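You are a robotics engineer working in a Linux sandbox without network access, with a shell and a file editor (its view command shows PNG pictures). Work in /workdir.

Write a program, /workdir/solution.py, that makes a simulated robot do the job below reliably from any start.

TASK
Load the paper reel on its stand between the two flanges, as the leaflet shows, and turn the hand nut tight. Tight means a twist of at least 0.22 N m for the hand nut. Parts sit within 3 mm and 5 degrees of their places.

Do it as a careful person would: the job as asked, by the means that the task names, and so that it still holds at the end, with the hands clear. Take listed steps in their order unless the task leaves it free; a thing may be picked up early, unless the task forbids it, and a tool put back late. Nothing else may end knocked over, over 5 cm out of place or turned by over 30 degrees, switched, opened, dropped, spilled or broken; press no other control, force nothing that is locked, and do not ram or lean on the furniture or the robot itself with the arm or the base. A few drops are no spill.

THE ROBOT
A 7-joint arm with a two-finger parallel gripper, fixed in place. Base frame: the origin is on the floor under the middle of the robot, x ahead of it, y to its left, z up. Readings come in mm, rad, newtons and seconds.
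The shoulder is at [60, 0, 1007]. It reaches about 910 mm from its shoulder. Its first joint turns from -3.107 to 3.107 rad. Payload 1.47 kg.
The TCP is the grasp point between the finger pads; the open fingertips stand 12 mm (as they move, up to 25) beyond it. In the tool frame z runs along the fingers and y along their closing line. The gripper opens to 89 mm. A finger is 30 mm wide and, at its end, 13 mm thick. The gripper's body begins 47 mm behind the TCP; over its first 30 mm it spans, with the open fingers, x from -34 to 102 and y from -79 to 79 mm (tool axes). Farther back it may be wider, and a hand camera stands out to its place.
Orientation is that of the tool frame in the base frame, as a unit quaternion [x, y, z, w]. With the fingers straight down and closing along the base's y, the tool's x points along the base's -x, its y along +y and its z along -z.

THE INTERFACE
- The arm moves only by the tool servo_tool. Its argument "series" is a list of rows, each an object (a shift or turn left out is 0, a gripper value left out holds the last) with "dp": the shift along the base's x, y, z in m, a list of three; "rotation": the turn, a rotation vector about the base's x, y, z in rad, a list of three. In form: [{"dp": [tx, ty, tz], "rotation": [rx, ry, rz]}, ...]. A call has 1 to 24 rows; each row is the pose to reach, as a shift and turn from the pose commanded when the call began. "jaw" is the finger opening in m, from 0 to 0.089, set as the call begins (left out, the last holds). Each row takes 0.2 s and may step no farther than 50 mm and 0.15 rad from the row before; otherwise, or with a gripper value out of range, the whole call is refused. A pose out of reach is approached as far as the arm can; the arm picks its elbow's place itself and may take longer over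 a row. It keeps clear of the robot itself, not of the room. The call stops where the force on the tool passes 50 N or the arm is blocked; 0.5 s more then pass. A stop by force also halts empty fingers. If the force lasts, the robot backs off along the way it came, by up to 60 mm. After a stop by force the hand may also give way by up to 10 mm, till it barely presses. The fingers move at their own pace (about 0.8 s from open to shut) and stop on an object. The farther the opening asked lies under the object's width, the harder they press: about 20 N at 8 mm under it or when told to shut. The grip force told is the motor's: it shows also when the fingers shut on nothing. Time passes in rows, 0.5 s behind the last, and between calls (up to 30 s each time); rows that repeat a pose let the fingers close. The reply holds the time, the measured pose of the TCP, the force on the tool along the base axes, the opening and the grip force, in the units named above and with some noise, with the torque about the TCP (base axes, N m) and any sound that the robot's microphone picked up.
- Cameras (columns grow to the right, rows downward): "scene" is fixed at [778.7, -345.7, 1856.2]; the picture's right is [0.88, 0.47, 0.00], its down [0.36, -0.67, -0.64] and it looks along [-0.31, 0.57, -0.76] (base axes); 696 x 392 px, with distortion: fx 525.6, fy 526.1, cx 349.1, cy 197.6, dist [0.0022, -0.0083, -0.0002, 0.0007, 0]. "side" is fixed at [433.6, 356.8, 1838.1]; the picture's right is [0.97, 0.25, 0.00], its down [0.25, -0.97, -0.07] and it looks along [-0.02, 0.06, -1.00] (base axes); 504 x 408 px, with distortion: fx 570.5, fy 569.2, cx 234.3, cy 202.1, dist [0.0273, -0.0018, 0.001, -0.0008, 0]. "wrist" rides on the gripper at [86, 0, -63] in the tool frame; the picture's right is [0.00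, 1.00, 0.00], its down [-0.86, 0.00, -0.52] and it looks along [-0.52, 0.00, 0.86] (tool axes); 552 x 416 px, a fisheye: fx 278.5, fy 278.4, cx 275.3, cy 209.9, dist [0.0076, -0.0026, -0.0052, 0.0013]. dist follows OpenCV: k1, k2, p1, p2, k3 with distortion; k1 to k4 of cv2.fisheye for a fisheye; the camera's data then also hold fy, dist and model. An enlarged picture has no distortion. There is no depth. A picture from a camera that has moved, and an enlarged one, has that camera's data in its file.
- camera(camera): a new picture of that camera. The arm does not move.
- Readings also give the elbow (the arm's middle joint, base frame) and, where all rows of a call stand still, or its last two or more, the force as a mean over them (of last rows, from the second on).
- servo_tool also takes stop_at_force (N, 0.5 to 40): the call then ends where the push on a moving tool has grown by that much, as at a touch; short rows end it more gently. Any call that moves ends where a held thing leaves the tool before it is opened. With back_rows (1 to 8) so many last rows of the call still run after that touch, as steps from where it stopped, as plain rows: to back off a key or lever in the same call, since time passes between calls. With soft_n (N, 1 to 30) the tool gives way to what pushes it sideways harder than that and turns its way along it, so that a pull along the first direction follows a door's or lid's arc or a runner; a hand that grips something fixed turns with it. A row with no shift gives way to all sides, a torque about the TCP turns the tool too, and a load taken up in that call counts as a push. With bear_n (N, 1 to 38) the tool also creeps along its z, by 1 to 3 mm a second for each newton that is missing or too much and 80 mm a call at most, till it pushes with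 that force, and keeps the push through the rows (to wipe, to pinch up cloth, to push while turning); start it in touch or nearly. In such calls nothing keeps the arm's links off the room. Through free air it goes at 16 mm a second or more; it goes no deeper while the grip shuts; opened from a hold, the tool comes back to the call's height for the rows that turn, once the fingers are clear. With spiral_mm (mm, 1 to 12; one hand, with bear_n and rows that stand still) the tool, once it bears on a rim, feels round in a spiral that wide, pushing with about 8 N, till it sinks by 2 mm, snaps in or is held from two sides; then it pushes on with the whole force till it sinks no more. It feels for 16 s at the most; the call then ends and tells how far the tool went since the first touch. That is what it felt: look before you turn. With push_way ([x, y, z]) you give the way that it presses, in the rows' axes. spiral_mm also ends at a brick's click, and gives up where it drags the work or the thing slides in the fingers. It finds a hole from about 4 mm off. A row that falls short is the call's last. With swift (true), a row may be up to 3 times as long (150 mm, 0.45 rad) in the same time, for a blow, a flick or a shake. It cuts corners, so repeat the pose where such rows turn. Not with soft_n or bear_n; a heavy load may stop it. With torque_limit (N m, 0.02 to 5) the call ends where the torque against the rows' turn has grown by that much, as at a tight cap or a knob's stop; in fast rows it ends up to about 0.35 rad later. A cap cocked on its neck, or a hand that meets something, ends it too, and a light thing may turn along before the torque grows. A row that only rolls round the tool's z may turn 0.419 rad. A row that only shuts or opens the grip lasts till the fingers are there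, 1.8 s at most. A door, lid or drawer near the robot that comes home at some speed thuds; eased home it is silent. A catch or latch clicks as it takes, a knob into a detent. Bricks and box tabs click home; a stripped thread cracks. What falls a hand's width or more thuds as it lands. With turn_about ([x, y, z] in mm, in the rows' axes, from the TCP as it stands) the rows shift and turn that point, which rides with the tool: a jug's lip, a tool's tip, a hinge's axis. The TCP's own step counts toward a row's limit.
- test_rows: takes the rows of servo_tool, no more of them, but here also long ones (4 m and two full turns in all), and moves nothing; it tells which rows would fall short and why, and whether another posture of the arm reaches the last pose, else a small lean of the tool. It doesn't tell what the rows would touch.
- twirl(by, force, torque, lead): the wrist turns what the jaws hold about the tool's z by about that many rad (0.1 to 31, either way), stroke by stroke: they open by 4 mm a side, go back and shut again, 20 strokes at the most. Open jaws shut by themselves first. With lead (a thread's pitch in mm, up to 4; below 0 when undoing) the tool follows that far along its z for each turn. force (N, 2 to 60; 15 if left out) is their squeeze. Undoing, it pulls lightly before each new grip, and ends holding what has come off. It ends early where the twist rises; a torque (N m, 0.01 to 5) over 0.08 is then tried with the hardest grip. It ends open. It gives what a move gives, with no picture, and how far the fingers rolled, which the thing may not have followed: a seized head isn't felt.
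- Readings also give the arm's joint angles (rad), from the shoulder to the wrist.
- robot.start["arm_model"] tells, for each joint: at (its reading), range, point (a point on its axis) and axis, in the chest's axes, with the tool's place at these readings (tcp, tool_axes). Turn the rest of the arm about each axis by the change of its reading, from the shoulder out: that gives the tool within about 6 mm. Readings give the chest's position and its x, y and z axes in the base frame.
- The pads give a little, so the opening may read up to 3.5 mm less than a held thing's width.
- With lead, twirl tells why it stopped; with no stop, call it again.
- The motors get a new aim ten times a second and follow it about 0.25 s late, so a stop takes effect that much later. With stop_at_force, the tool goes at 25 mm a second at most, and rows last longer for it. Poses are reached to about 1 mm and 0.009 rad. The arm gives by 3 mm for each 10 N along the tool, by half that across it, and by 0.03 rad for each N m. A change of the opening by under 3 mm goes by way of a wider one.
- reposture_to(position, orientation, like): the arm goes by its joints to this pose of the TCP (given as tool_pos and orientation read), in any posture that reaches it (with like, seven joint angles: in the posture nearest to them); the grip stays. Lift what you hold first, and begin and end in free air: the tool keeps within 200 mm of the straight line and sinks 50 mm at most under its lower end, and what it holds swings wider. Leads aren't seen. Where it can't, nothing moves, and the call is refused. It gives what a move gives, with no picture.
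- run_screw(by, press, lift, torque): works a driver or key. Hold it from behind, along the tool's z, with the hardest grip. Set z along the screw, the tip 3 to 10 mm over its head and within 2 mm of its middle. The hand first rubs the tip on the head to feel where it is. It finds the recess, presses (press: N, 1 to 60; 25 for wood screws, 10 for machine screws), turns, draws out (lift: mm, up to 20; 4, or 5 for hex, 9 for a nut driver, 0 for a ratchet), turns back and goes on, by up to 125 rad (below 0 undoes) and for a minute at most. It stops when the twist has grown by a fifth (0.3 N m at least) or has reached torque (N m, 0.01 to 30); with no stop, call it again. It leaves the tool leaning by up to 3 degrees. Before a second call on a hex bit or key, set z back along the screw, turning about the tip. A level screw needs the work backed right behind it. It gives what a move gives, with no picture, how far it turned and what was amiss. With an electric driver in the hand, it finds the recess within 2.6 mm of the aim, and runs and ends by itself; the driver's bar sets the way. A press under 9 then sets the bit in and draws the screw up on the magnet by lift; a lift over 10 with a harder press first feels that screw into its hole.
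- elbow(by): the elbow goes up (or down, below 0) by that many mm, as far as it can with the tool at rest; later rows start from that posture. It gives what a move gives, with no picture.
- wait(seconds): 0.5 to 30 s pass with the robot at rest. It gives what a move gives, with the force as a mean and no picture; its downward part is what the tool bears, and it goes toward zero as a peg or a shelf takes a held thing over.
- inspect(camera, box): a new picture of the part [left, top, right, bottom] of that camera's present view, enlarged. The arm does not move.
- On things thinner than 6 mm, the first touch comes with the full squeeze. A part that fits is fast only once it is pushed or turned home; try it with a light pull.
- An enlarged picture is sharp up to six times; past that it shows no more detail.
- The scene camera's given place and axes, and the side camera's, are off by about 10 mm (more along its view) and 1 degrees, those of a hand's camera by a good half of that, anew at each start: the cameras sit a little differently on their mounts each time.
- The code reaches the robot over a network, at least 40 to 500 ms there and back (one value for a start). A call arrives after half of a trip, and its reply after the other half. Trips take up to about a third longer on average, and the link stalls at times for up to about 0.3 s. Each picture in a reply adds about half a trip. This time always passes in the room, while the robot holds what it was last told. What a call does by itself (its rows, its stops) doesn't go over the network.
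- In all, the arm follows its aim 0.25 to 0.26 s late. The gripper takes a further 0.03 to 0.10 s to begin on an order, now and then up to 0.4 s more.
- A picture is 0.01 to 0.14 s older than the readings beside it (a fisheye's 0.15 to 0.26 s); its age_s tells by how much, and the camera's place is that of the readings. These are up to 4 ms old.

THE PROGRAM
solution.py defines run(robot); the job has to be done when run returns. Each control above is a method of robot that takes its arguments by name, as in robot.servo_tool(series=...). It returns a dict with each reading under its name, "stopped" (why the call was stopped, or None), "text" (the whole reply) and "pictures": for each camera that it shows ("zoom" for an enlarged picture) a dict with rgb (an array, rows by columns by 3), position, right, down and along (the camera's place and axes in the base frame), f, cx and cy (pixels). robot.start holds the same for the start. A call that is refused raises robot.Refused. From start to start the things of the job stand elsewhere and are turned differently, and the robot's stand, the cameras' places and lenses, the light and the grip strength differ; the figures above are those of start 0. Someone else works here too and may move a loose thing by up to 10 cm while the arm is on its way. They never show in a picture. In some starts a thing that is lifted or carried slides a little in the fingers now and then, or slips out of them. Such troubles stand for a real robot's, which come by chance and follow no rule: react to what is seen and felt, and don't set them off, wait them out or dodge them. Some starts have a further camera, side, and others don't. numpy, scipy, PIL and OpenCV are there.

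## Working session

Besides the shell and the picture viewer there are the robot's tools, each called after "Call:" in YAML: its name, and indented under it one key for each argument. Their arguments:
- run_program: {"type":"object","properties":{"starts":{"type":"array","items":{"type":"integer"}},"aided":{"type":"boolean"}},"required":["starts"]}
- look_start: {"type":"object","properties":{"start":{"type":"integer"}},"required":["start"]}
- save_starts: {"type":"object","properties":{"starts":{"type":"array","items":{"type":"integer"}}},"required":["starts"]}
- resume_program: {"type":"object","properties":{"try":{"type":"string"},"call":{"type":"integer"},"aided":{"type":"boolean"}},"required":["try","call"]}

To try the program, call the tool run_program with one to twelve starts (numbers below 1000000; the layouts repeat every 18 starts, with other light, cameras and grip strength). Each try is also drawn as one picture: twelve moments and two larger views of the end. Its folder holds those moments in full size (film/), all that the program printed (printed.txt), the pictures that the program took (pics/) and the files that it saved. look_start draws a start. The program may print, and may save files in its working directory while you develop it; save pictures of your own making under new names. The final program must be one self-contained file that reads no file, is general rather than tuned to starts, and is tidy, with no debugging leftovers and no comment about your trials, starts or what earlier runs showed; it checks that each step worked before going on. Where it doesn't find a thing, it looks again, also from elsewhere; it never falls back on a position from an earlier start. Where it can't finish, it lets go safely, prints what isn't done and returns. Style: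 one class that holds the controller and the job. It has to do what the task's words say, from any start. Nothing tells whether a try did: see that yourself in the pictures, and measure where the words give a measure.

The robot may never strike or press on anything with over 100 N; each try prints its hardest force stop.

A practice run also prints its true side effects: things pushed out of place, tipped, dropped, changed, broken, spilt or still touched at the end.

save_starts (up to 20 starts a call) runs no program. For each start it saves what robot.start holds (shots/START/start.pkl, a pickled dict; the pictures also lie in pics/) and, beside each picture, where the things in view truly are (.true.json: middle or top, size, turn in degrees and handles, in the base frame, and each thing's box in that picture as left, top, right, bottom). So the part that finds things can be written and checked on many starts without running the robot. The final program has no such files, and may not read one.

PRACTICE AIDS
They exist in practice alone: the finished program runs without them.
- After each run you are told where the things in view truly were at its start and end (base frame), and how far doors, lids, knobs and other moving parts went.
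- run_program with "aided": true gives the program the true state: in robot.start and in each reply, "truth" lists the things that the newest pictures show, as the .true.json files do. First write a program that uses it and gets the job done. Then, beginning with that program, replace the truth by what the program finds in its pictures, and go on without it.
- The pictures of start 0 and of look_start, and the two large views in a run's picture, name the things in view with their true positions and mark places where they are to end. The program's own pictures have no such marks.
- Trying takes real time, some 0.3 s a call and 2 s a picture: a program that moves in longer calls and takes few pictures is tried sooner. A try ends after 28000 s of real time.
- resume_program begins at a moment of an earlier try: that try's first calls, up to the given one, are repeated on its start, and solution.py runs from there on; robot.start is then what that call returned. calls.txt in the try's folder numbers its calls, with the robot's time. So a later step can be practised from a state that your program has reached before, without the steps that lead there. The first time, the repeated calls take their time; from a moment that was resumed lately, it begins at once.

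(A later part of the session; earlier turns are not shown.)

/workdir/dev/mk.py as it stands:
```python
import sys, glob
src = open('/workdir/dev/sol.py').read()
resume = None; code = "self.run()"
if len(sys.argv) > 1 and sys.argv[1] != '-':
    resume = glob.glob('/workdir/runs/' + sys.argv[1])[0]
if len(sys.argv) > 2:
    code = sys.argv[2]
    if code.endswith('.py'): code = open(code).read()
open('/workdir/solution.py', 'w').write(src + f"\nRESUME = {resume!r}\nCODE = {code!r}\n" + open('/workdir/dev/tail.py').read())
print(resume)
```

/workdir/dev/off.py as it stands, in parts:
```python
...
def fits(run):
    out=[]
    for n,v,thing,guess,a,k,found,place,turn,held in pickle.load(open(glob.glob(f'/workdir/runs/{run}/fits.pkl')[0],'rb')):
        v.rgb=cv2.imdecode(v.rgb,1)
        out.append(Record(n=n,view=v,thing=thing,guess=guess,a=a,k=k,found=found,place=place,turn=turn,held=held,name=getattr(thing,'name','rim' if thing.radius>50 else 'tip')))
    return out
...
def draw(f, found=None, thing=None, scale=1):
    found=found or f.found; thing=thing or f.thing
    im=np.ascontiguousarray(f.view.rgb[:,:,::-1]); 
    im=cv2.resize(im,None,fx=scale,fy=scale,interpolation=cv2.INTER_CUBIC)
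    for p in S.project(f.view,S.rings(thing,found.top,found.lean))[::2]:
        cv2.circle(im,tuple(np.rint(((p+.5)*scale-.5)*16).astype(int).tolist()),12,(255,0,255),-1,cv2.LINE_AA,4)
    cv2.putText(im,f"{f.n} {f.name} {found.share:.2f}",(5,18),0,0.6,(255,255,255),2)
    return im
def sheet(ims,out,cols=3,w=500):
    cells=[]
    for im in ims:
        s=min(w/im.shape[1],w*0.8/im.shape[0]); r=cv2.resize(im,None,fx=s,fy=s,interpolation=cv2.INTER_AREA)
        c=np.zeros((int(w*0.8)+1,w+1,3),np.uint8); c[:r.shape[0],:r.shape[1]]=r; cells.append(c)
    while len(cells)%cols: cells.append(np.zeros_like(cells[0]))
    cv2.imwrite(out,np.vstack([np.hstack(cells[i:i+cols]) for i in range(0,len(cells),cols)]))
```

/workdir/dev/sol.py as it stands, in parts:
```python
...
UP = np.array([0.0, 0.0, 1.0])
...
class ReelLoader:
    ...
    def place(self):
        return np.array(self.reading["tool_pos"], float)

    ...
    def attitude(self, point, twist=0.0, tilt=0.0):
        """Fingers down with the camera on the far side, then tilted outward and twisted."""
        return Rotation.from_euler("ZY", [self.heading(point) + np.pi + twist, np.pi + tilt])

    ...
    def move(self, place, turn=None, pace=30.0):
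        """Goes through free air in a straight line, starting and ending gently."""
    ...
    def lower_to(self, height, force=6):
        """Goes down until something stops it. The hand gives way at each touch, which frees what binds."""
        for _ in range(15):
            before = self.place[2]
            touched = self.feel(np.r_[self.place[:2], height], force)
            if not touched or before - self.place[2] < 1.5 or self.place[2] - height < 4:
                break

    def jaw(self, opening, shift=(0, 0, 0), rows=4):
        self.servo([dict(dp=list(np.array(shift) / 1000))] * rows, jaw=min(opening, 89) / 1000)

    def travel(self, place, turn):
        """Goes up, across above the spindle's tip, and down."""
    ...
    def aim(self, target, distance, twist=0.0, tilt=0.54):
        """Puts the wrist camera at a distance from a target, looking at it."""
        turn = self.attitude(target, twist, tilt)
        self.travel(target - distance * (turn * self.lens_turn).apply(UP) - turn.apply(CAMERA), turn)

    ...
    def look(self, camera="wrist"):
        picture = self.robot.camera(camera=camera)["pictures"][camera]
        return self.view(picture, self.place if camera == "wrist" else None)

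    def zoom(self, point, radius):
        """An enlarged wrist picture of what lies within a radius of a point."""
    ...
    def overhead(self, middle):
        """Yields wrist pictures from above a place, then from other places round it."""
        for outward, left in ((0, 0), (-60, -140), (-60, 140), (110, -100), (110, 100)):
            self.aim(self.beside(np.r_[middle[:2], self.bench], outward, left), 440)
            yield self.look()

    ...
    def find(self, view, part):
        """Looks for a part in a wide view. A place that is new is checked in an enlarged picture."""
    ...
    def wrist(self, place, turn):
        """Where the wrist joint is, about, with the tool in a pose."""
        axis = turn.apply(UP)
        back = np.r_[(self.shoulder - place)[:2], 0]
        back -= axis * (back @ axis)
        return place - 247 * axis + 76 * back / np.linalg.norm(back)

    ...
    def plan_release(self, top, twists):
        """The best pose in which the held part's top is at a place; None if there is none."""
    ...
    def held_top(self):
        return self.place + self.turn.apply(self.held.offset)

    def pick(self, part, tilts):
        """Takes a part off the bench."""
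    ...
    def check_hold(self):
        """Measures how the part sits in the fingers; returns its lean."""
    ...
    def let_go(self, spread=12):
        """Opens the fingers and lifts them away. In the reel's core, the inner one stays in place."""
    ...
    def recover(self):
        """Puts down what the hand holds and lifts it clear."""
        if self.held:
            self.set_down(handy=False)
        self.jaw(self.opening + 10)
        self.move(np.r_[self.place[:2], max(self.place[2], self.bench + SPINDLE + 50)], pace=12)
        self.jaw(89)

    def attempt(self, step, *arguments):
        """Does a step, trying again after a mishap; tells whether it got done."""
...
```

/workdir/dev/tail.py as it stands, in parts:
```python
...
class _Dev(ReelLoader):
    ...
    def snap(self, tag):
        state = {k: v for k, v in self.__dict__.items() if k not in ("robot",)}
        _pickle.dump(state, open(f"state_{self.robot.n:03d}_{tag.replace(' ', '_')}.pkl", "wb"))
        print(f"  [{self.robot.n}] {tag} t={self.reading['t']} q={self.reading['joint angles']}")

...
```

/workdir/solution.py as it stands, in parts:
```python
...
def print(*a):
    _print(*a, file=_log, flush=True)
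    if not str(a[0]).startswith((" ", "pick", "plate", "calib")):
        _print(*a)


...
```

View /workdir/start0/pics/000_scene.png

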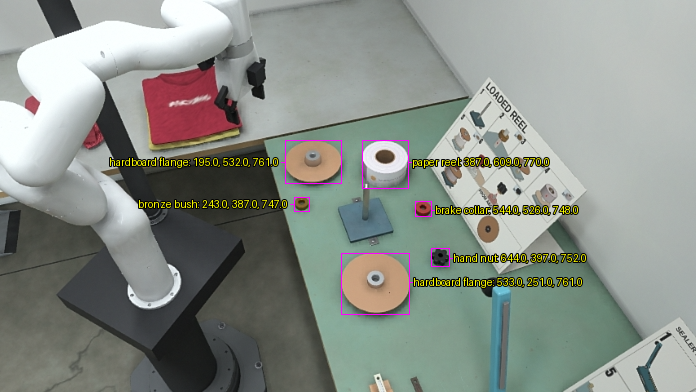

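```bash
cd /workdir; ls runs; ls runs/022_start227 runs/022_start228; cat runs/022_start228/log.txt | tail -60; cat shots/0/pics/*scene.true.json | head -80
```

```text
002_start1
003_start1
004_start14
005_start14
006_start14
007_start14
008_start0
008_start14
009_start0
010_start0
012_start108
012_start109
012_start110
012_start111
012_start112
012_start113
012_start114
012_start115
012_start116
013_start117
013_start118
013_start119
013_start120
013_start121
013_start122
013_start123
013_start124
013_start125
013_start22
013_start31
014_start14
015_start14
016_start1
016_start3
016_start9
017_start9
018_start1
019_start3
020_start3
021_start200
021_start202
021_start203
021_start204
021_start205
021_start206
021_start208
021_start209
021_start210
021_start211
021_start212
021_start213
022_start216
022_start217
022_start219
022_start222
022_start223
022_start225
022_start227
022_start228
022_start230
022_start232
022_start233
022_start240
023_start14
023_start204
023_start205
023_start209
023_start210
023_start212
023_start225
023_start227
023_start228
023_start233
runs/022_start227:
calls.txt
film
film.png
fits.pkl
log.txt
map.png
pics
printed.txt
solution.py
state_047_load_bush.pkl
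state_049_pick_bush.pkl
state_067_pick_bush.pkl
state_079_thread_bush.pkl
state_088_is_seated_bush.pkl
state_094_load_lower_flange.pkl
state_096_pick_lower_flange.pkl
state_127_thread_lower_flange.pkl
state_137_recover_.pkl
state_138_load_lower_flange.pkl
state_139_recover_.pkl
state_140_load_lower_flange.pkl
state_141_recover_.pkl
state_142_load_lower_flange.pkl
state_143_recover_.pkl
state_144_load_lower_flange.pkl
state_145_recover_.pkl
trace.txt

runs/022_start228:
calls.txt
film
film.png
fits.pkl
log.txt
map.png
pics
printed.txt
solution.py
state_047_load_bush.pkl
state_049_pick_brake_collar.pkl
state_067_pick_bush.pkl
state_079_thread_bush.pkl
state_088_is_seated_bush.pkl
state_094_load_lower_flange.pkl
state_096_pick_lower_flange.pkl
state_127_thread_lower_flange.pkl
state_128_recover_.pkl
state_130_load_lower_flange.pkl
state_132_pick_lower_flange.pkl
state_136_recover_.pkl
state_138_load_lower_flange.pkl
state_141_pick_lower_flange.pkl
state_147_recover_.pkl
state_149_load_lower_flange.pkl
state_152_pick_lower_flange.pkl
state_158_recover_.pkl
state_160_load_lower_flange.pkl
state_162_pick_lower_flange.pkl
state_166_recover_.pkl
trace.txt
   measure bush [-0.76 -0.28 -0.  ] [0. 0.] 0.7
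   measure bush [ 0.04 -0.24 -0.  ] [-0. -0.] 0.52
   grip 38.1 28.0 [0.  0.6 0.9] [0.6, 0.0, 3.6]
   lifted 38.1 [-1.3, -0.1, -0.8]
  [79] thread_bush t=144.7 q=[-0.894, 0.82, 0.737, 1.785, 0.393, 0.487, -1.616]
   measure bush [-0.41  0.22 -0.79] [ 0. -0.] 0.81
   measure bush [ 0.01  0.07 -0.06] [ 0. -0.] 0.87
   thread bush -1.9 [-0.5, 0.1, -1.6] 38.1 [-0.7 -0.6 11.9]
   released [-0.4, 1.1, -0.1]
  [88] is_seated_bush t=166.4 q=[-1.178, 0.314, 1.061, 2.428, 1.203, 0.344, -2.112]
   measure bush [ 0.39 -0.6  -1.41] [ 0. -0.] 0.75
   measure bush [ 0.66 -0.12 -1.74] [ 0. -0.] 0.74
   seat bush [ 0.53 -0.41 -0.8 ]
  [94] load_lower flange t=176.9 q=[-1.41, -0.7, 1.026, 2.423, 0.922, 0.972, -0.902]
  [96] pick_lower flange t=180.1 q=[-1.206, -0.908, 0.862, 2.316, 0.981, 1.1, -0.705]
pick lower flange [467.8 188.7 782.2] tilt 0.73 twist 0.6 side 0
   measure lower flange [-1.13 -0.57 -0.  ] [ 0. -0.] 0.93
   measure lower flange [-0.24 -0.13 -0.  ] [ 0. -0.] 0.93
   cone -0.17 50.5 [ 1.2 -0.9  0.1]
   cone -0.06 49.9 [-0.1  0.6 -0. ]
   cone 0.06 49.2 [-0.3 -0.2 -0. ]
   cone 0.17 49.9 [-0.5  0.   0.3]
   cone 0.06 49.2 [ 0.7 -0.7  0.1]
   grip 49.2 27.6 [ 0.9 -0.9  0.1] [-0.4, -1.2, 3.5]
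   lifted 49.2 [-0.7, 0.3, -2.5]
  [127] thread_lower flange t=239.3 q=[-0.108, 0.093, 0.428, 2.543, 1.665, 0.457, -2.328]
Mishap: the lower flange slipped out of the fingers.
       [465.7 183.3 967.8] [-0.1, 0.3, -0.8] 0.0 stopped in row 9: the held thing left the tool; the commanded pose is now the measured one
  [128] recover_ t=242.4 q=[-0.141, -0.354, 0.375, 2.546, 1.136, 0.728, -1.667]
  [130] load_lower flange t=246.2 q=[-0.141, -0.353, 0.375, 2.546, 1.136, 0.728, -1.667]
  [132] pick_lower flange t=249.9 q=[-0.709, -0.616, 0.579, 2.363, 0.543, 0.824, -0.407]
pick lower flange [466.4 187.9 782.2] tilt 0.73 twist 0.6 side 0
   measure lower flange [-2.59  3.61 -0.  ] [0. 0.] 0.34
Mishap: the lower flange is no longer where it was seen.
       [466.3 184.7 845.9] [-0.2, 0.0, 0.1] 63.9 None
  [136] recover_ t=258.6 q=[-0.012, -0.016, 0.356, 2.571, 1.618, 0.445, -2.173]
  [138] load_lower flange t=264.8 q=[-0.086, -0.319, 0.37, 2.587, 1.216, 0.62, -1.695]
  [141] pick_lower flange t=269.7 q=[-0.679, -0.613, 0.567, 2.375, 0.529, 0.799, -0.387]
pick lower flange [466.4 187.9 782.2] tilt 0.73 twist 0.6 side 0
   measure lower flange [-2.01  3.09 -0.  ] [ 0. -0.] 0.36
   measure lower flange [-0.72  1.55 -0.  ] [ 0. -0.] 0.31
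Mishap: the lower flange is no longer where it was seen.
       [463.1 187.1 815.1] [-0.3, -0.6, -0.7] 63.8 None
  [147] recover_ t=282.0 q=[0.007, 0.086, 0.347, 2.548, 1.766, 0.421, -2.342]
  [149] load_lower flange t=288.0 q=[-0.023, -0.323, 0.325, 2.597, 1.206, 0.597, -1.676]
  [152] pick_lower flange t=292.9 q=[-0.674, -0.606, 0.56, 2.368, 0.511, 0.803, -0.38]
pick lower flange [464.4 191.  782.2] tilt 0.73 twist 0.6 side 0
   measure lower flange [-0.22  0.36 -0.  ] [-0. -0.] 0.36
   measure lower flange [-0.86  0.34 -0.  ] [-0.  0.] 0.33
Mishap: the lower flange is no longer where it was seen.
       [461.5 188.  815.5] [0.2, -0.7, 0.1] 64.0 None
  [158] recover_ t=304.8 q=[0.044, 0.08, 0.314, 2.552, 1.768, 0.422, -2.351]
  [160] load_lower flange t=310.9 q=[-0.037, -0.326, 0.337, 2.594, 1.203, 0.609, -1.679]
  [162] pick_lower flange t=314.5 q=[-0.646, -0.602, 0.538, 2.381, 0.51, 0.791, -0.374]
pick lower flange [464.2 191.4 782.2] tilt 0.73 twist 0.6 side 0
   measure lower flange [-0.52  0.28 -0.  ] [0. 0.] 0.33
Mishap: the lower flange is no longer where it was seen.
       [461.3 188.4 845. ] [0.6, -0.3, 0.5] 63.9 None
  [166] recover_ t=323.4 q=[0.077, -0.021, 0.286, 2.58, 1.621, 0.431, -2.161]
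Not done: lower flange, reel, upper flange, brake collar, hand nut.
{"time_s": 0.0, "things": [{"name": "bronze bush", "centre": [243.0, 387.0, 747.0], "size": [38.0, 36.0, 14.0], "yaw": -139.0, "tilt": 0, "foot_top_z": [740.0, 754.0], "box": [294, 197, 309, 211]}, {"name": "hardboard flange", "centre": [195.0, 532.0, 761.0], "size": [164.0, 164.0, 42.0], "yaw": -41.0, "tilt": 0, "foot_top_z": [740.0, 782.0], "box": [285, 140, 341, 183]}, {"name": "paper reel", "centre": [387.0, 609.0, 770.0], "size": [128.0, 128.0, 60.0], "yaw": 121.0, "tilt": 0, "foot_top_z": [740.0, 800.0], "box": [362, 140, 408, 188]}, {"name": "hardboard flange", "centre": [533.0, 251.0, 761.0], "size": [164.0, 164.0, 42.0], "yaw": -55.0, "tilt": 180, "foot_top_z": [740.0, 782.0], "box": [341, 253, 409, 314]}, {"name": "brake collar", "centre": [544.0, 526.0, 748.0], "size": [42.0, 40.0, 16.0], "yaw": 60.0, "tilt": 0, "foot_top_z": [740.0, 756.0], "box": [415, 201, 431, 216]}, {"name": "hand nut", "centre": [644.0, 397.0, 752.0], "size": [45.0, 41.0, 24.0], "yaw": 133.0, "tilt": 0, "foot_top_z": [740.0, 764.0], "box": [431, 248, 449, 266]}]}
```

```bash
cd /workdir; python3 - <<'E'
import re
s=open('solution.py').read()
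i=s.index('CODE = '); print(eval(s[i+7:s.index('\n',i)]))
E
for r in runs/023_*; do echo == $r; grep -v '^ \|^pick\|^plate\|^calib\|^set' $r/log.txt | cut -c1-170 | head -24; done
```

```text
self.attempt(self.explore)
import random
def truth(part, self=self):
    self.aim(np.r_[self.spindle[:2], self.bench], 500)
    T = self.robot.camera(camera="scene")["truth"] + self.robot.camera(camera="wrist")["truth"]
    T = [t for t in T if part.name.split()[-1] in t["name"]]
    return min(T, key=lambda t: np.linalg.norm(np.array(t["centre"][:2]) - part.top[:2])) if T else None
bad = set()
for cycle in range(12):
    part = [self.nut, self.nut, self.collar, self.nut, self.upper, self.bush][cycle % 6]
    if part.name in bad: continue
    try:
        self.survey()
        self.pick(part, part.tilts)
        home, turn = self.place, self.turn
        pose = self.plan_release(self.spindle + (part.height + 20) * UP, np.arange(-1.6, 1.7, 0.2))
        self.travel(*pose); self.check_hold()
        self.travel(home + 30 * UP, turn); self.lower_to(self.place[2] - 65, 4); self.let_go()
    except RuntimeError as e:
        at, was = self.place, part.top
        try: self.recover()
        except RuntimeError as e2: print("E2", e2)
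        t = truth(part)
        print("E", cycle, str(e)[:40], at.round(0), "was", was.round(0), "->", t and (t["centre"], t["tilt"]))
        if not t or 8 < t["tilt"] < 172 or (part is self.nut and t["tilt"] > 8):
            bad.add(part.name)
            part.loaded = False
            self.survey = lambda: None

== runs/023_start14
E 6 the hand nut slipped out of the fingers [620. 457. 951.] was [622. 461. 764.] -> ([538.0, 428.0, 752.0], 180)
== runs/023_start204
E 2 the brake collar slipped out of the fing [328. 642. 801.] was [325. 647. 756.] -> ([324.0, 643.0, 748.0], 0)
E 3 the hand nut slipped out of the fingers [474. 487. 942.] was [476. 491. 764.] -> ([474.0, 489.0, 752.0], 0)
E 4 the upper flange slipped out of the fing [367. 393. 959.] was [366. 394. 782.] -> ([357.0, 396.0, 761.0], 180)
E 7 the hand nut slipped out of the fingers [474. 485. 940.] was [475. 491. 764.] -> ([504.0, 432.0, 752.0], 180)
== runs/023_start205
E 0 the hand nut slipped out of the fingers [639. 402. 942.] was [642. 406. 764.] -> ([587.0, 342.0, 752.0], 180)
== runs/023_start209
E 0 the hand nut is no longer where it was s [584. 378. 841.] was [585. 382. 764.] -> ([565.0, 330.0, 752.0], 0)
E 4 the upper flange slipped out of the fing [422. 235. 860.] was [422. 238. 782.] -> ([422.0, 240.0, 761.0], 180)
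E 5 the bush could not be gripped [ 346.  276. 1082.] was [357. 457. 754.] -> ([358.0, 456.0, 747.0], 0)
E 6 the hand nut slipped out of the fingers [566. 326. 948.] was [568. 330. 764.] -> ([462.0, 210.0, 786.0], 90)
== runs/023_start210
E 1 the hand nut slipped out of the fingers [ 713. -305.  950.] was [ 719. -305.  765.] -> ([719.0, -308.0, 752.0], 0)
E 2 the brake collar could not be gripped [ 504.    0. 1082.] was [630. -17. 757.] -> ([630.0, -18.0, 748.0], 0)
E 3 the hand nut slipped out of the fingers [ 631. -156.  952.] was [ 718. -308.  765.] -> ([691.0, -256.0, 752.0], 0)
E 8 the brake collar could not be gripped [5.040e+02 1.000e+00 1.083e+03] was [630. -17. 757.] -> ([630.0, -18.0, 748.0], 0)
== runs/023_start212
E 2 the brake collar is no longer where it w [603. 354. 788.] was [605. 357. 756.] -> ([604.0, 274.0, 748.0], 0)
E 6 the hand nut slipped out of the fingers [468. 426. 951.] was [627. 457. 764.] -> ([576.0, 451.0, 752.0], 0)
E 8 the brake collar slipped out of the fing [562. 298. 951.] was [604. 273. 756.] -> None
== runs/023_start225
E 1 the hand nut slipped out of the fingers [473. 438. 949.] was [594. 453. 764.] -> ([436.0, 494.0, 758.0], 49)
== runs/023_start227
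E 0 the hand nut slipped out of the fingers [587. 374. 920.] was [587. 381. 764.] -> ([656.0, 346.0, 760.0], 90)
== runs/023_start228
E 0 the hand nut is no longer where it was s [ 713. -304.  800.] was [ 719. -304.  764.] -> ([771.0, -250.0, 752.0], 0)
E 2 the brake collar could not be gripped [ 503.   -2. 1082.] was [630. -17. 756.] -> ([630.0, -17.0, 748.0], 0)
E 3 the hand nut slipped out of the fingers [ 768. -251.  801.] was [ 772. -250.  764.] -> ([774.0, -248.0, 752.0], 0)
E 8 the brake collar could not be gripped [5.050e+02 1.000e+00 1.079e+03] was [630. -17. 756.] -> None
== runs/023_start233
E 0 the hand nut slipped out of the fingers [569. 420. 952.] was [570. 424. 764.] -> ([483.0, 553.0, 760.0], 90)
```

```bash
cd /workdir; cat > /tmp/x.py <<'E'
self.attempt(self.explore)
def truth(part, self=self, far=True):
    if far: self.aim(np.r_[self.spindle[:2], self.bench], 500)
    T = self.robot.camera(camera="wrist")["truth"]
    T = [t for t in T if part.name.split()[-1] in t["name"]]
    return min(T, key=lambda t: np.linalg.norm(np.array(t["centre"][:2]) - part.top[:2])) if T else None
part = self.nut
for cycle in range(6):
    try:
        if not self.find(next(self.overhead(self.spindle)), part): print("E nofind"); break
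        self.pick(part, (0.0, 0.2, 0.35, 0.5))
        home, turn = self.place, self.turn
        pose = self.plan_release(self.spindle + (part.height + 20) * UP, np.arange(-1.6, 1.7, 0.2))
        off = self.held.offset
        self.travel(*pose); self.check_hold()
        t = truth(part, far=False)
        print("C", cycle, self.opening, "slid", self.turn.apply(self.held.offset - off).round(1), "err", t and (self.held_top() - 12 * UP - t["centre"]).round(1), t and t["tilt"])
        self.travel(home + 30 * UP, turn); self.lower_to(self.place[2] - 65, 4); self.let_go()
    except RuntimeError as e:
        at, was = self.place, part.top
        try: self.recover()
        except RuntimeError as e2: print("E2", e2)
        t = truth(part)
        print("E", cycle, str(e)[:40], at.round(0), "was", was.round(0), "->", t and (t["centre"], t["tilt"]))
        if not t or t["tilt"] > 8: break
E
python3 dev/mk.py - /tmp/x.py
```

```text
None
```

Call:
run_program:
  starts: [14,204,205,209,210,225,227,233]
  aided: true

```text
start 14: the program ran to its end; ended at 87 s after 68 calls; force stops 0; side effects: none; picture: runs/024_start14/film.png
truly, at the start (base frame, mm): bronze bush middle [314.0, 304.0, 747.0], turned 29.0 degrees; hardboard flange middle [268.0, 469.0, 761.0], turned 138.0 degrees; paper reel middle [382.0, 600.0, 770.0], turned 39.0 degrees; hardboard flange middle [481.0, 242.0, 761.0], turned -56.0 degrees; brake collar middle [605.0, 358.0, 748.0], turned 104.0 degrees; hand nut middle [623.0, 458.0, 752.0], turned 138.0 degrees
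truly, at the end (base frame, mm): bronze bush middle [314.0, 304.0, 747.0], turned 29.0 degrees; hardboard flange middle [268.0, 469.0, 761.0], turned 138.0 degrees; paper reel middle [382.0, 600.0, 770.0], turned 39.0 degrees; hardboard flange middle [481.0, 242.0, 761.0], turned -56.0 degrees; brake collar middle [605.0, 358.0, 748.0], turned 104.0 degrees; hand nut middle [452.0, 425.0, 764.0], turned 171.0 degrees
E 0 the hand nut slipped out of the fingers [418. 420. 948.] was [624. 458. 764.] -> ([452.0, 425.0, 764.0], 0)
E nofind

start 204: the program ran to its end; ended at 335 s after 207 calls; force stops 0; side effects: none; picture: runs/024_start204/film.png
truly, at the start (base frame, mm): bronze bush middle [608.0, 434.0, 747.0], turned -47.0 degrees; hardboard flange middle [57.0, 595.0, 761.0], turned -46.0 degrees; paper reel middle [227.0, 736.0, 770.0], turned -72.0 degrees; hardboard flange middle [365.0, 394.0, 761.0], turned -60.0 degrees; brake collar middle [324.0, 647.0, 748.0], turned 73.0 degrees; hand nut middle [473.0, 492.0, 752.0], turned 157.0 degrees
truly, at the end (base frame, mm): bronze bush middle [608.0, 434.0, 747.0], turned -47.0 degrees; hardboard flange middle [57.0, 595.0, 761.0], turned -46.0 degrees; paper reel middle [227.0, 736.0, 770.0], turned -72.0 degrees; hardboard flange middle [286.0, 358.0, 761.0], turned -60.0 degrees; brake collar middle [324.0, 647.0, 748.0], turned 73.0 degrees; hand nut middle [485.0, 490.0, 752.0], turned 166.0 degrees; leaflet middle [593.0, 650.0, 873.0], turned -45.0 degrees; burnt element middle [647.0, 82.0, 742.0], turned -43.0 degrees
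C 0 43.4 slid [ 1.2 -0.7 -0. ] err [ 0.4 -1.2 -1.1] 0
C 1 43.5 slid [ 0.9 -1.4 -0.6] err [ 0.2 -1.5 -1.7] 0
C 2 42.7 slid [-0.3 -1.  -0.6] err [ 0.6 -2.1 -2.3] 0
C 3 42.8 slid [ 0.9 -0.2  0.2] err [ 0.8 -0.4 -0.4] 1
C 4 42.2 slid [ 0.8 -1.1 -0.7] err [ 0.2 -1.9 -1.8] 0
C 5 41.6 slid [ 3.  -0.9 -0.4] err [ 0.8 -1.5 -1.3] 0

start 205: the program ran to its end; ended at 296 s after 192 calls; force stops 0; side effects: none; picture: runs/024_start205/film.png
truly, at the start (base frame, mm): bronze bush middle [208.0, 412.0, 747.0], turned -56.0 degrees; hardboard flange middle [95.0, 566.0, 761.0], turned -48.0 degrees; paper reel middle [339.0, 611.0, 770.0], turned 145.0 degrees; hardboard flange middle [452.0, 340.0, 761.0], turned -81.0 degrees; brake collar middle [477.0, 557.0, 748.0], turned -176.0 degrees; hand nut middle [642.0, 406.0, 752.0], turned 130.0 degrees
truly, at the end (base frame, mm): bronze bush middle [208.0, 412.0, 747.0], turned -56.0 degrees; hardboard flange middle [95.0, 566.0, 761.0], turned -48.0 degrees; paper reel middle [339.0, 611.0, 770.0], turned 145.0 degrees; hardboard flange middle [452.0, 340.0, 761.0], turned -81.0 degrees; brake collar middle [477.0, 557.0, 748.0], turned -176.0 degrees; hand nut middle [621.0, 400.0, 752.0], turned 152.0 degrees; leaflet middle [605.0, 696.0, 873.0], turned -43.0 degrees; burnt element middle [682.0, 46.0, 742.0], turned -43.0 degrees; new element middle [608.0, 7.0, 756.0], turned -45.0 degrees
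E 0 the hand nut slipped out of the fingers [641. 407. 798.] was [642. 406. 764.] -> ([641.0, 416.0, 752.0], 0)
C 1 44.8 slid [ 1.4 -1.1 -1.4] err [-0.2 -0.2 -1. ] 0
C 2 44.9 slid [-0.6 -0.9 -1.3] err [ 0.2 -0.5 -1.8] 0
E 3 the hand nut slipped out of the fingers [640. 414. 800.] was [642. 415. 764.] -> ([619.0, 400.0, 752.0], 0)
C 4 42.8 slid [-0.8 -1.  -1.2] err [-0.2 -1.3 -0.9] 0
C 5 42.4 slid [-1.  -0.5 -1.3] err [ 0.5 -1.3 -2. ] 1

start 209: the program ran to its end; ended at 139 s after 94 calls; force stops 0; side effects: none; picture: runs/024_start209/film.png
truly, at the start (base frame, mm): bronze bush middle [358.0, 456.0, 747.0], turned -105.0 degrees; hardboard flange middle [74.0, 554.0, 761.0], turned 147.0 degrees; paper reel middle [258.0, 628.0, 770.0], turned 49.0 degrees; hardboard flange middle [422.0, 237.0, 761.0], turned -59.0 degrees; brake collar middle [485.0, 379.0, 748.0], turned 124.0 degrees; hand nut middle [587.0, 382.0, 752.0], turned -96.0 degrees
truly, at the end (base frame, mm): bronze bush middle [358.0, 456.0, 747.0], turned -105.0 degrees; hardboard flange middle [74.0, 554.0, 761.0], turned 147.0 degrees; paper reel middle [258.0, 628.0, 770.0], turned 49.0 degrees; hardboard flange middle [422.0, 237.0, 761.0], turned -59.0 degrees; brake collar middle [485.0, 379.0, 748.0], turned 124.0 degrees; hand nut middle [605.0, 434.0, 752.0], turned -116.0 degrees
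C 0 43.3 slid [-1.  -0.7 -1.3] err [-0.3 -0.5 -0.9] 0
E 1 the hand nut slipped out of the fingers [587. 383. 945.] was [587. 382. 764.] -> ([605.0, 434.0, 752.0], 180)

start 210: the program ran to its end; ended at 323 s after 189 calls; force stops 0; side effects: none; picture: runs/024_start210/film.png
truly, at the start (base frame, mm): bronze bush middle [701.0, -77.0, 747.0], turned 175.0 degrees; hardboard flange middle [467.0, 188.0, 761.0], turned 9.0 degrees; paper reel middle [653.0, 172.0, 770.0], turned 99.0 degrees; hardboard flange middle [501.0, -176.0, 761.0], turned -112.0 degrees; brake collar middle [630.0, -18.0, 748.0], turned 62.0 degrees; hand nut middle [719.0, -304.0, 752.0], turned -58.0 degrees; new element middle [435.0, -525.0, 756.0], turned -90.0 degrees; burnt element middle [515.0, -550.0, 742.0], turned -88.0 degrees
truly, at the end (base frame, mm): bronze bush middle [701.0, -77.0, 747.0], turned 175.0 degrees; hardboard flange middle [467.0, 188.0, 761.0], turned 9.0 degrees; paper reel middle [653.0, 172.0, 770.0], turned 99.0 degrees; hardboard flange middle [501.0, -176.0, 761.0], turned -112.0 degrees; brake collar middle [630.0, -18.0, 748.0], turned 62.0 degrees; hand nut middle [725.0, -314.0, 752.0], turned -49.0 degrees
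C 0 44.8 slid [-0.6 -0.7 -8.9] err [-0.5  0.1 -0.9] 1
C 1 44.4 slid [-0.9  0.5 -1.8] err [-0.5  0.1 -2. ] 1
C 2 44.3 slid [-1.  -0.  -1.9] err [-0.6  0.6 -1.8] 0
E 3 the hand nut slipped out of the fingers [ 716. -306.  949.] was [ 719. -307.  765.] -> ([718.0, -305.0, 752.0], 0)
C 4 42.1 slid [-0.7  0.3 -2.2] err [-1.3  0.3 -1.1] 0
E 5 the hand nut slipped out of the fingers [ 717. -305.  802.] was [ 719. -306.  765.] -> ([725.0, -314.0, 752.0], 0)

start 225: the program ran to its end; ended at 383 s after 200 calls; force stops 0; side effects: none; picture: runs/024_start225/film.png
truly, at the start (base frame, mm): bronze bush middle [412.0, 510.0, 747.0], turned 128.0 degrees; hardboard flange middle [138.0, 529.0, 761.0], turned -37.0 degrees; paper reel middle [298.0, 647.0, 770.0], turned 165.0 degrees; hardboard flange middle [467.0, 218.0, 761.0], turned -75.0 degrees; brake collar middle [555.0, 373.0, 748.0], turned 54.0 degrees; hand nut middle [592.0, 455.0, 752.0], turned -24.0 degrees
truly, at the end (base frame, mm): bronze bush middle [412.0, 510.0, 747.0], turned 128.0 degrees; hardboard flange middle [138.0, 529.0, 761.0], turned -37.0 degrees; paper reel middle [298.0, 647.0, 770.0], turned 165.0 degrees; hardboard flange middle [467.0, 218.0, 761.0], turned -75.0 degrees; brake collar middle [555.0, 373.0, 748.0], turned 54.0 degrees; hand nut middle [658.0, 395.0, 752.0], turned -26.0 degrees; leaflet middle [600.0, 676.0, 873.0], turned -45.0 degrees; burnt element middle [718.0, 11.0, 742.0], turned -43.0 degrees; new element middle [643.0, -28.0, 756.0], turned -45.0 degrees
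E 0 the hand nut is no longer where it was s [593. 454. 793.] was [592. 454. 763.] -> ([661.0, 398.0, 752.0], 0)
C 1 41.0 slid [-0.2 -0.3 -1.2] err [ 0.3 -0.6 -2.6] 1
C 2 40.9 slid [ 0.6 -0.9 -1.4] err [ 0.2 -1.1 -2.4] 0
C 3 40.8 slid [ 0.1 -0.5 -7.1] err [ 0.2 -0.8 -2.4] 0
C 4 40.8 slid [ 1.6 -1.2 -1.3] err [ 0.1 -1.1 -2.5] 0
C 5 40.6 slid [ 0.9 -1.3 -0.7] err [ 0.2 -0.2 -2.3] 1

start 227: the program ran to its end; ended at 212 s after 128 calls; force stops 0; side effects: none; picture: runs/024_start227/film.png
truly, at the start (base frame, mm): bronze bush middle [359.0, 456.0, 747.0], turned -105.0 degrees; hardboard flange middle [74.0, 554.0, 761.0], turned 147.0 degrees; paper reel middle [258.0, 628.0, 770.0], turned 49.0 degrees; hardboard flange middle [422.0, 237.0, 761.0], turned -59.0 degrees; brake collar middle [485.0, 379.0, 748.0], turned 124.0 degrees; hand nut middle [587.0, 381.0, 752.0], turned -96.0 degrees; leaflet middle [520.0, 675.0, 873.0], turned -48.0 degrees
truly, at the end (base frame, mm): bronze bush middle [359.0, 456.0, 747.0], turned -105.0 degrees; hardboard flange middle [74.0, 554.0, 761.0], turned 147.0 degrees; paper reel middle [258.0, 628.0, 770.0], turned 49.0 degrees; hardboard flange middle [422.0, 237.0, 761.0], turned -59.0 degrees; brake collar middle [485.0, 379.0, 748.0], turned 124.0 degrees; hand nut middle [661.0, 418.0, 760.0], turned -120.0 degrees
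C 0 43.2 slid [-0.7 -1.7 -1.2] err [-0.4 -1.4 -1.1] 1
C 1 42.8 slid [-1.5 -0.7 -1.2] err [-0.4 -2.  -1. ] 0
C 2 42.6 slid [ 0.2 -1.4 -1.1] err [-0.1 -1.9 -1.1] 1
E 2 the hand nut slipped out of the fingers [585. 377. 828.] was [588. 379. 764.] -> ([661.0, 418.0, 760.0], 90)

start 233: the program ran to its end; ended at 246 s after 158 calls; force stops 0; side effects: none; picture: runs/024_start233/film.png
truly, at the start (base frame, mm): bronze bush middle [295.0, 329.0, 747.0], turned 84.0 degrees; hardboard flange middle [160.0, 506.0, 761.0], turned 125.0 degrees; paper reel middle [249.0, 683.0, 770.0], turned 56.0 degrees; hardboard flange middle [480.0, 288.0, 761.0], turned -30.0 degrees; brake collar middle [345.0, 573.0, 748.0], turned 151.0 degrees; hand nut middle [570.0, 425.0, 752.0], turned -33.0 degrees; new element middle [608.0, 7.0, 756.0], turned -45.0 degrees
truly, at the end (base frame, mm): bronze bush middle [295.0, 329.0, 747.0], turned 84.0 degrees; hardboard flange middle [160.0, 506.0, 761.0], turned 125.0 degrees; paper reel middle [249.0, 683.0, 770.0], turned 56.0 degrees; hardboard flange middle [480.0, 288.0, 761.0], turned -30.0 degrees; brake collar middle [345.0, 573.0, 748.0], turned 151.0 degrees; hand nut middle [368.0, 454.0, 764.0], turned -1.0 degrees
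C 0 43.5 slid [-0.  -0.9 -1.2] err [-0.5 -1.5 -1.7] 0
C 1 43.0 slid [-0.2 -0.8 -1.4] err [-1.2 -1.5 -1.4] 0
E 2 the hand nut is no longer where it was s [566. 421. 795.] was [567. 422. 764.] -> ([617.0, 439.0, 752.0], 0)
E 3 the hand nut is no longer where it was s [618. 437. 842.] was [618. 438. 764.] -> ([617.0, 439.0, 752.0], 0)
E 4 the hand nut slipped out of the fingers [316. 456. 947.] was [617. 438. 764.] -> ([368.0, 454.0, 764.0], 0)
E 5 the hand nut could not be gripped [ 294.  421. 1080.] was [370. 454. 764.] -> ([368.0, 454.0, 764.0], 0)
```

```bash
cd /workdir; ls runs/024_start209/pics | tail -5; ls runs/024_start227/pics | tail -4; cat > /tmp/a.py <<'E'
import sys,glob,json; sys.path.insert(0,'/workdir/dev')
from off import *
ims=[]
for run,p in (('024_start209',(605,434,752)),('024_start227',(661,418,760)),('024_start14',(452,425,764)),('024_start233',(368,454,764))):
    f=sorted(glob.glob(f'runs/{run}/pics/*wrist.png'))[-1]
    im=cv2.imread(f); ims.append(cv2.resize(im[108:308,150:400],None,fx=2,fy=2,interpolation=cv2.INTER_CUBIC))
F=[f for f in fits('024_start204') if f.name=='hand nut']
ims+= [draw(f) for f in F[1:6]]
sheet(ims,'/tmp/s.png')
E
python3 /tmp/a.py
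```

```text
100_zoom.png
102_zoom.json
102_zoom.png
116_wrist.json
116_wrist.png
146_wrist.json
146_wrist.png
154_wrist.json
154_wrist.png
```

View /tmp/s.png

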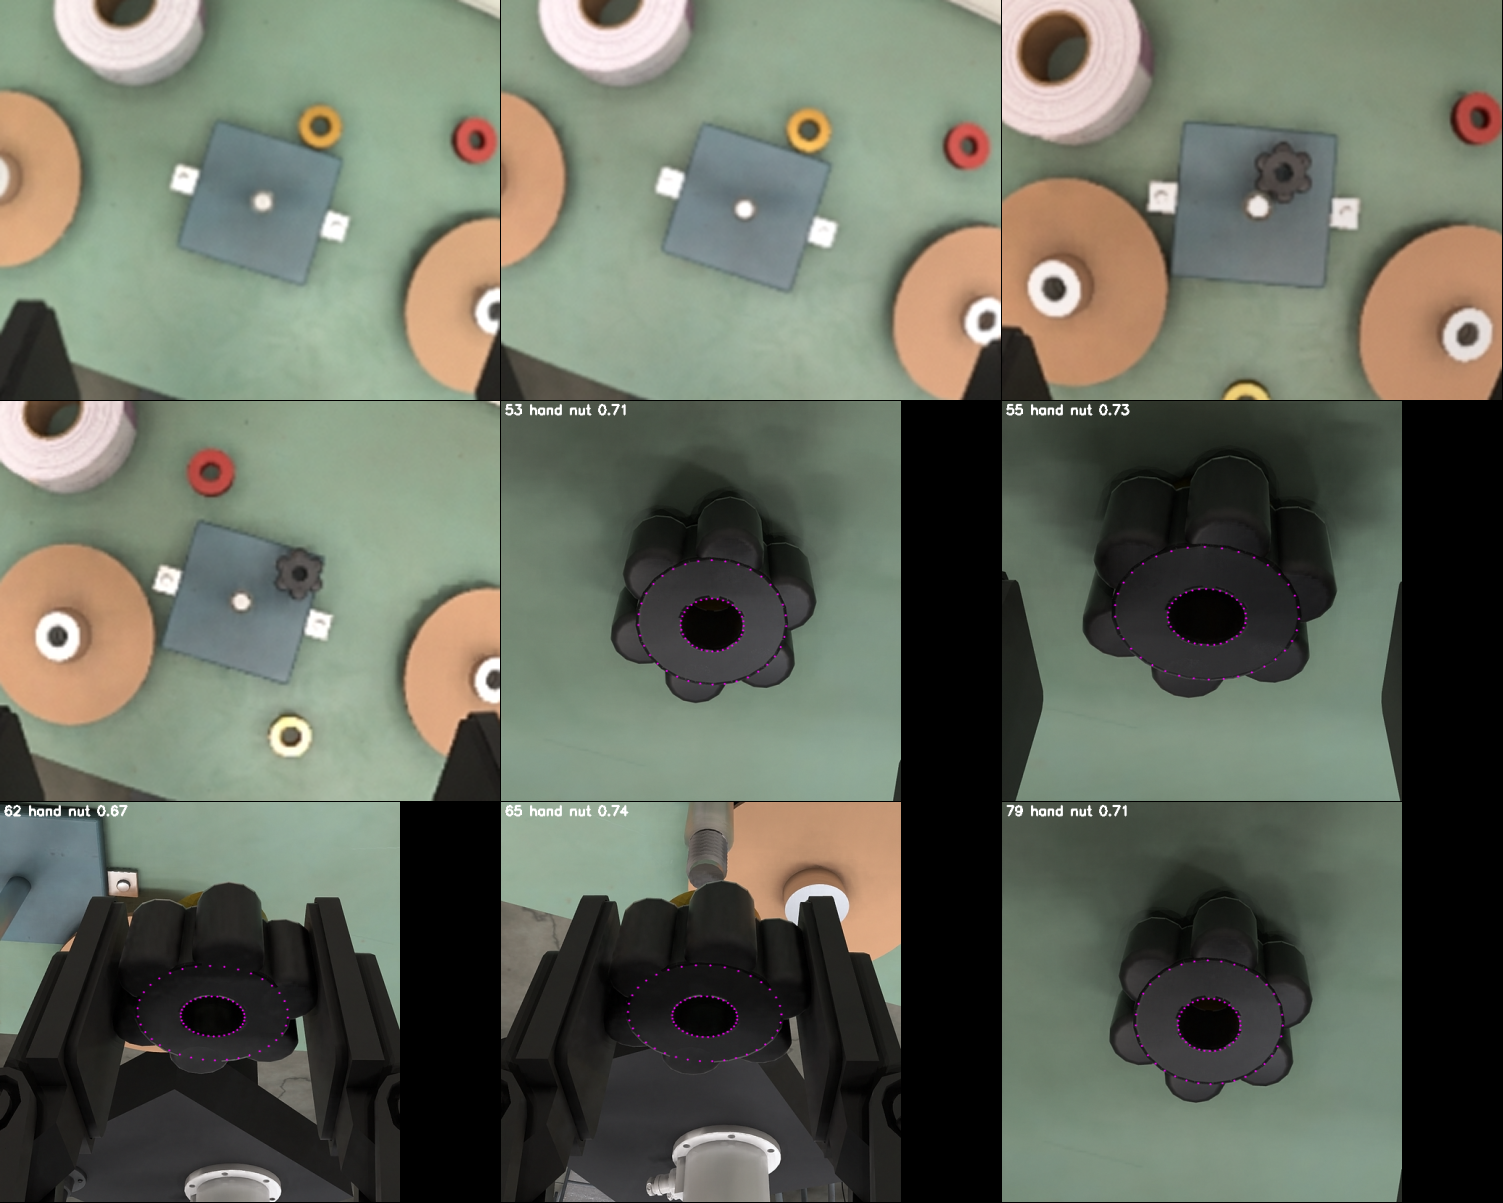

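```bash
cd /workdir; cat > /tmp/x.py <<'E'
self.attempt(self.explore)
data = []
def truth(part, self=self):
    T = self.robot.camera(camera="wrist")["truth"]
    T = [t for t in T if part.name.split()[-1] in t["name"]]
    return min(T, key=lambda t: np.linalg.norm(np.array(t["centre"][:2]) - part.top[:2])) if T else None
def pack(v):
    v = _copy.copy(v); v.rgb = cv2.imencode(".png", v.rgb)[1]; return v
rng = np.random.default_rng(int(self.spindle[0] * 100))
bad = set()
for part in (self.nut, self.collar, self.nut, self.bush, self.nut, self.nut, self.collar):
    if part.name in bad: continue
    try:
        self.find(next(self.overhead(self.spindle)), part)
        self.pick(part, (0.0, 0.2, 0.35, 0.5, 0.73))
        self.travel(self.place + [0, 0, 100], self.turn)
        share = rng.uniform(0, 0.8)
        goal = np.r_[(1 - share) * self.place[:2] + share * self.spindle[:2], 945]
        self.move(goal, self.attitude(goal, 0, rng.uniform(0, 0.9)))
        self.held = None
        self.jaw(89, rows=8)
    except RuntimeError as e:
        print("E", str(e)[:40])
        try: self.recover()
        except RuntimeError as e2: print("E2", e2)
    try:
        far, t = [], None
        for v in self.overhead(self.spindle):
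            far.append(pack(v)); t = t or truth(part)
        print("D", part.name, t and (t["centre"], t["tilt"]))
        if t is None: bad.add(part.name); continue
        c = np.array(t["centre"]); near = []
        if t["tilt"] > 5 or abs(c[2] - self.bench - part.height / 2) > 3: bad.add(part.name)
        for twist, tilt in ((0, 0.1), (0.9, 0.9), (-0.9, 0.9), (0, 0.54)):
            self.aim(c, 270, twist, tilt)
            near.append((pack(self.look()), pack(self.zoom(c, 50))))
        data.append(dict(name=part.name, truth=t, far=far, near=near))
    except RuntimeError as e:
        print("E3", e); bad.add(part.name)
_pickle.dump(data, open("drops.pkl", "wb"))
self.snap("end")
E
python3 dev/mk.py - /tmp/x.py
```

```text
None
```

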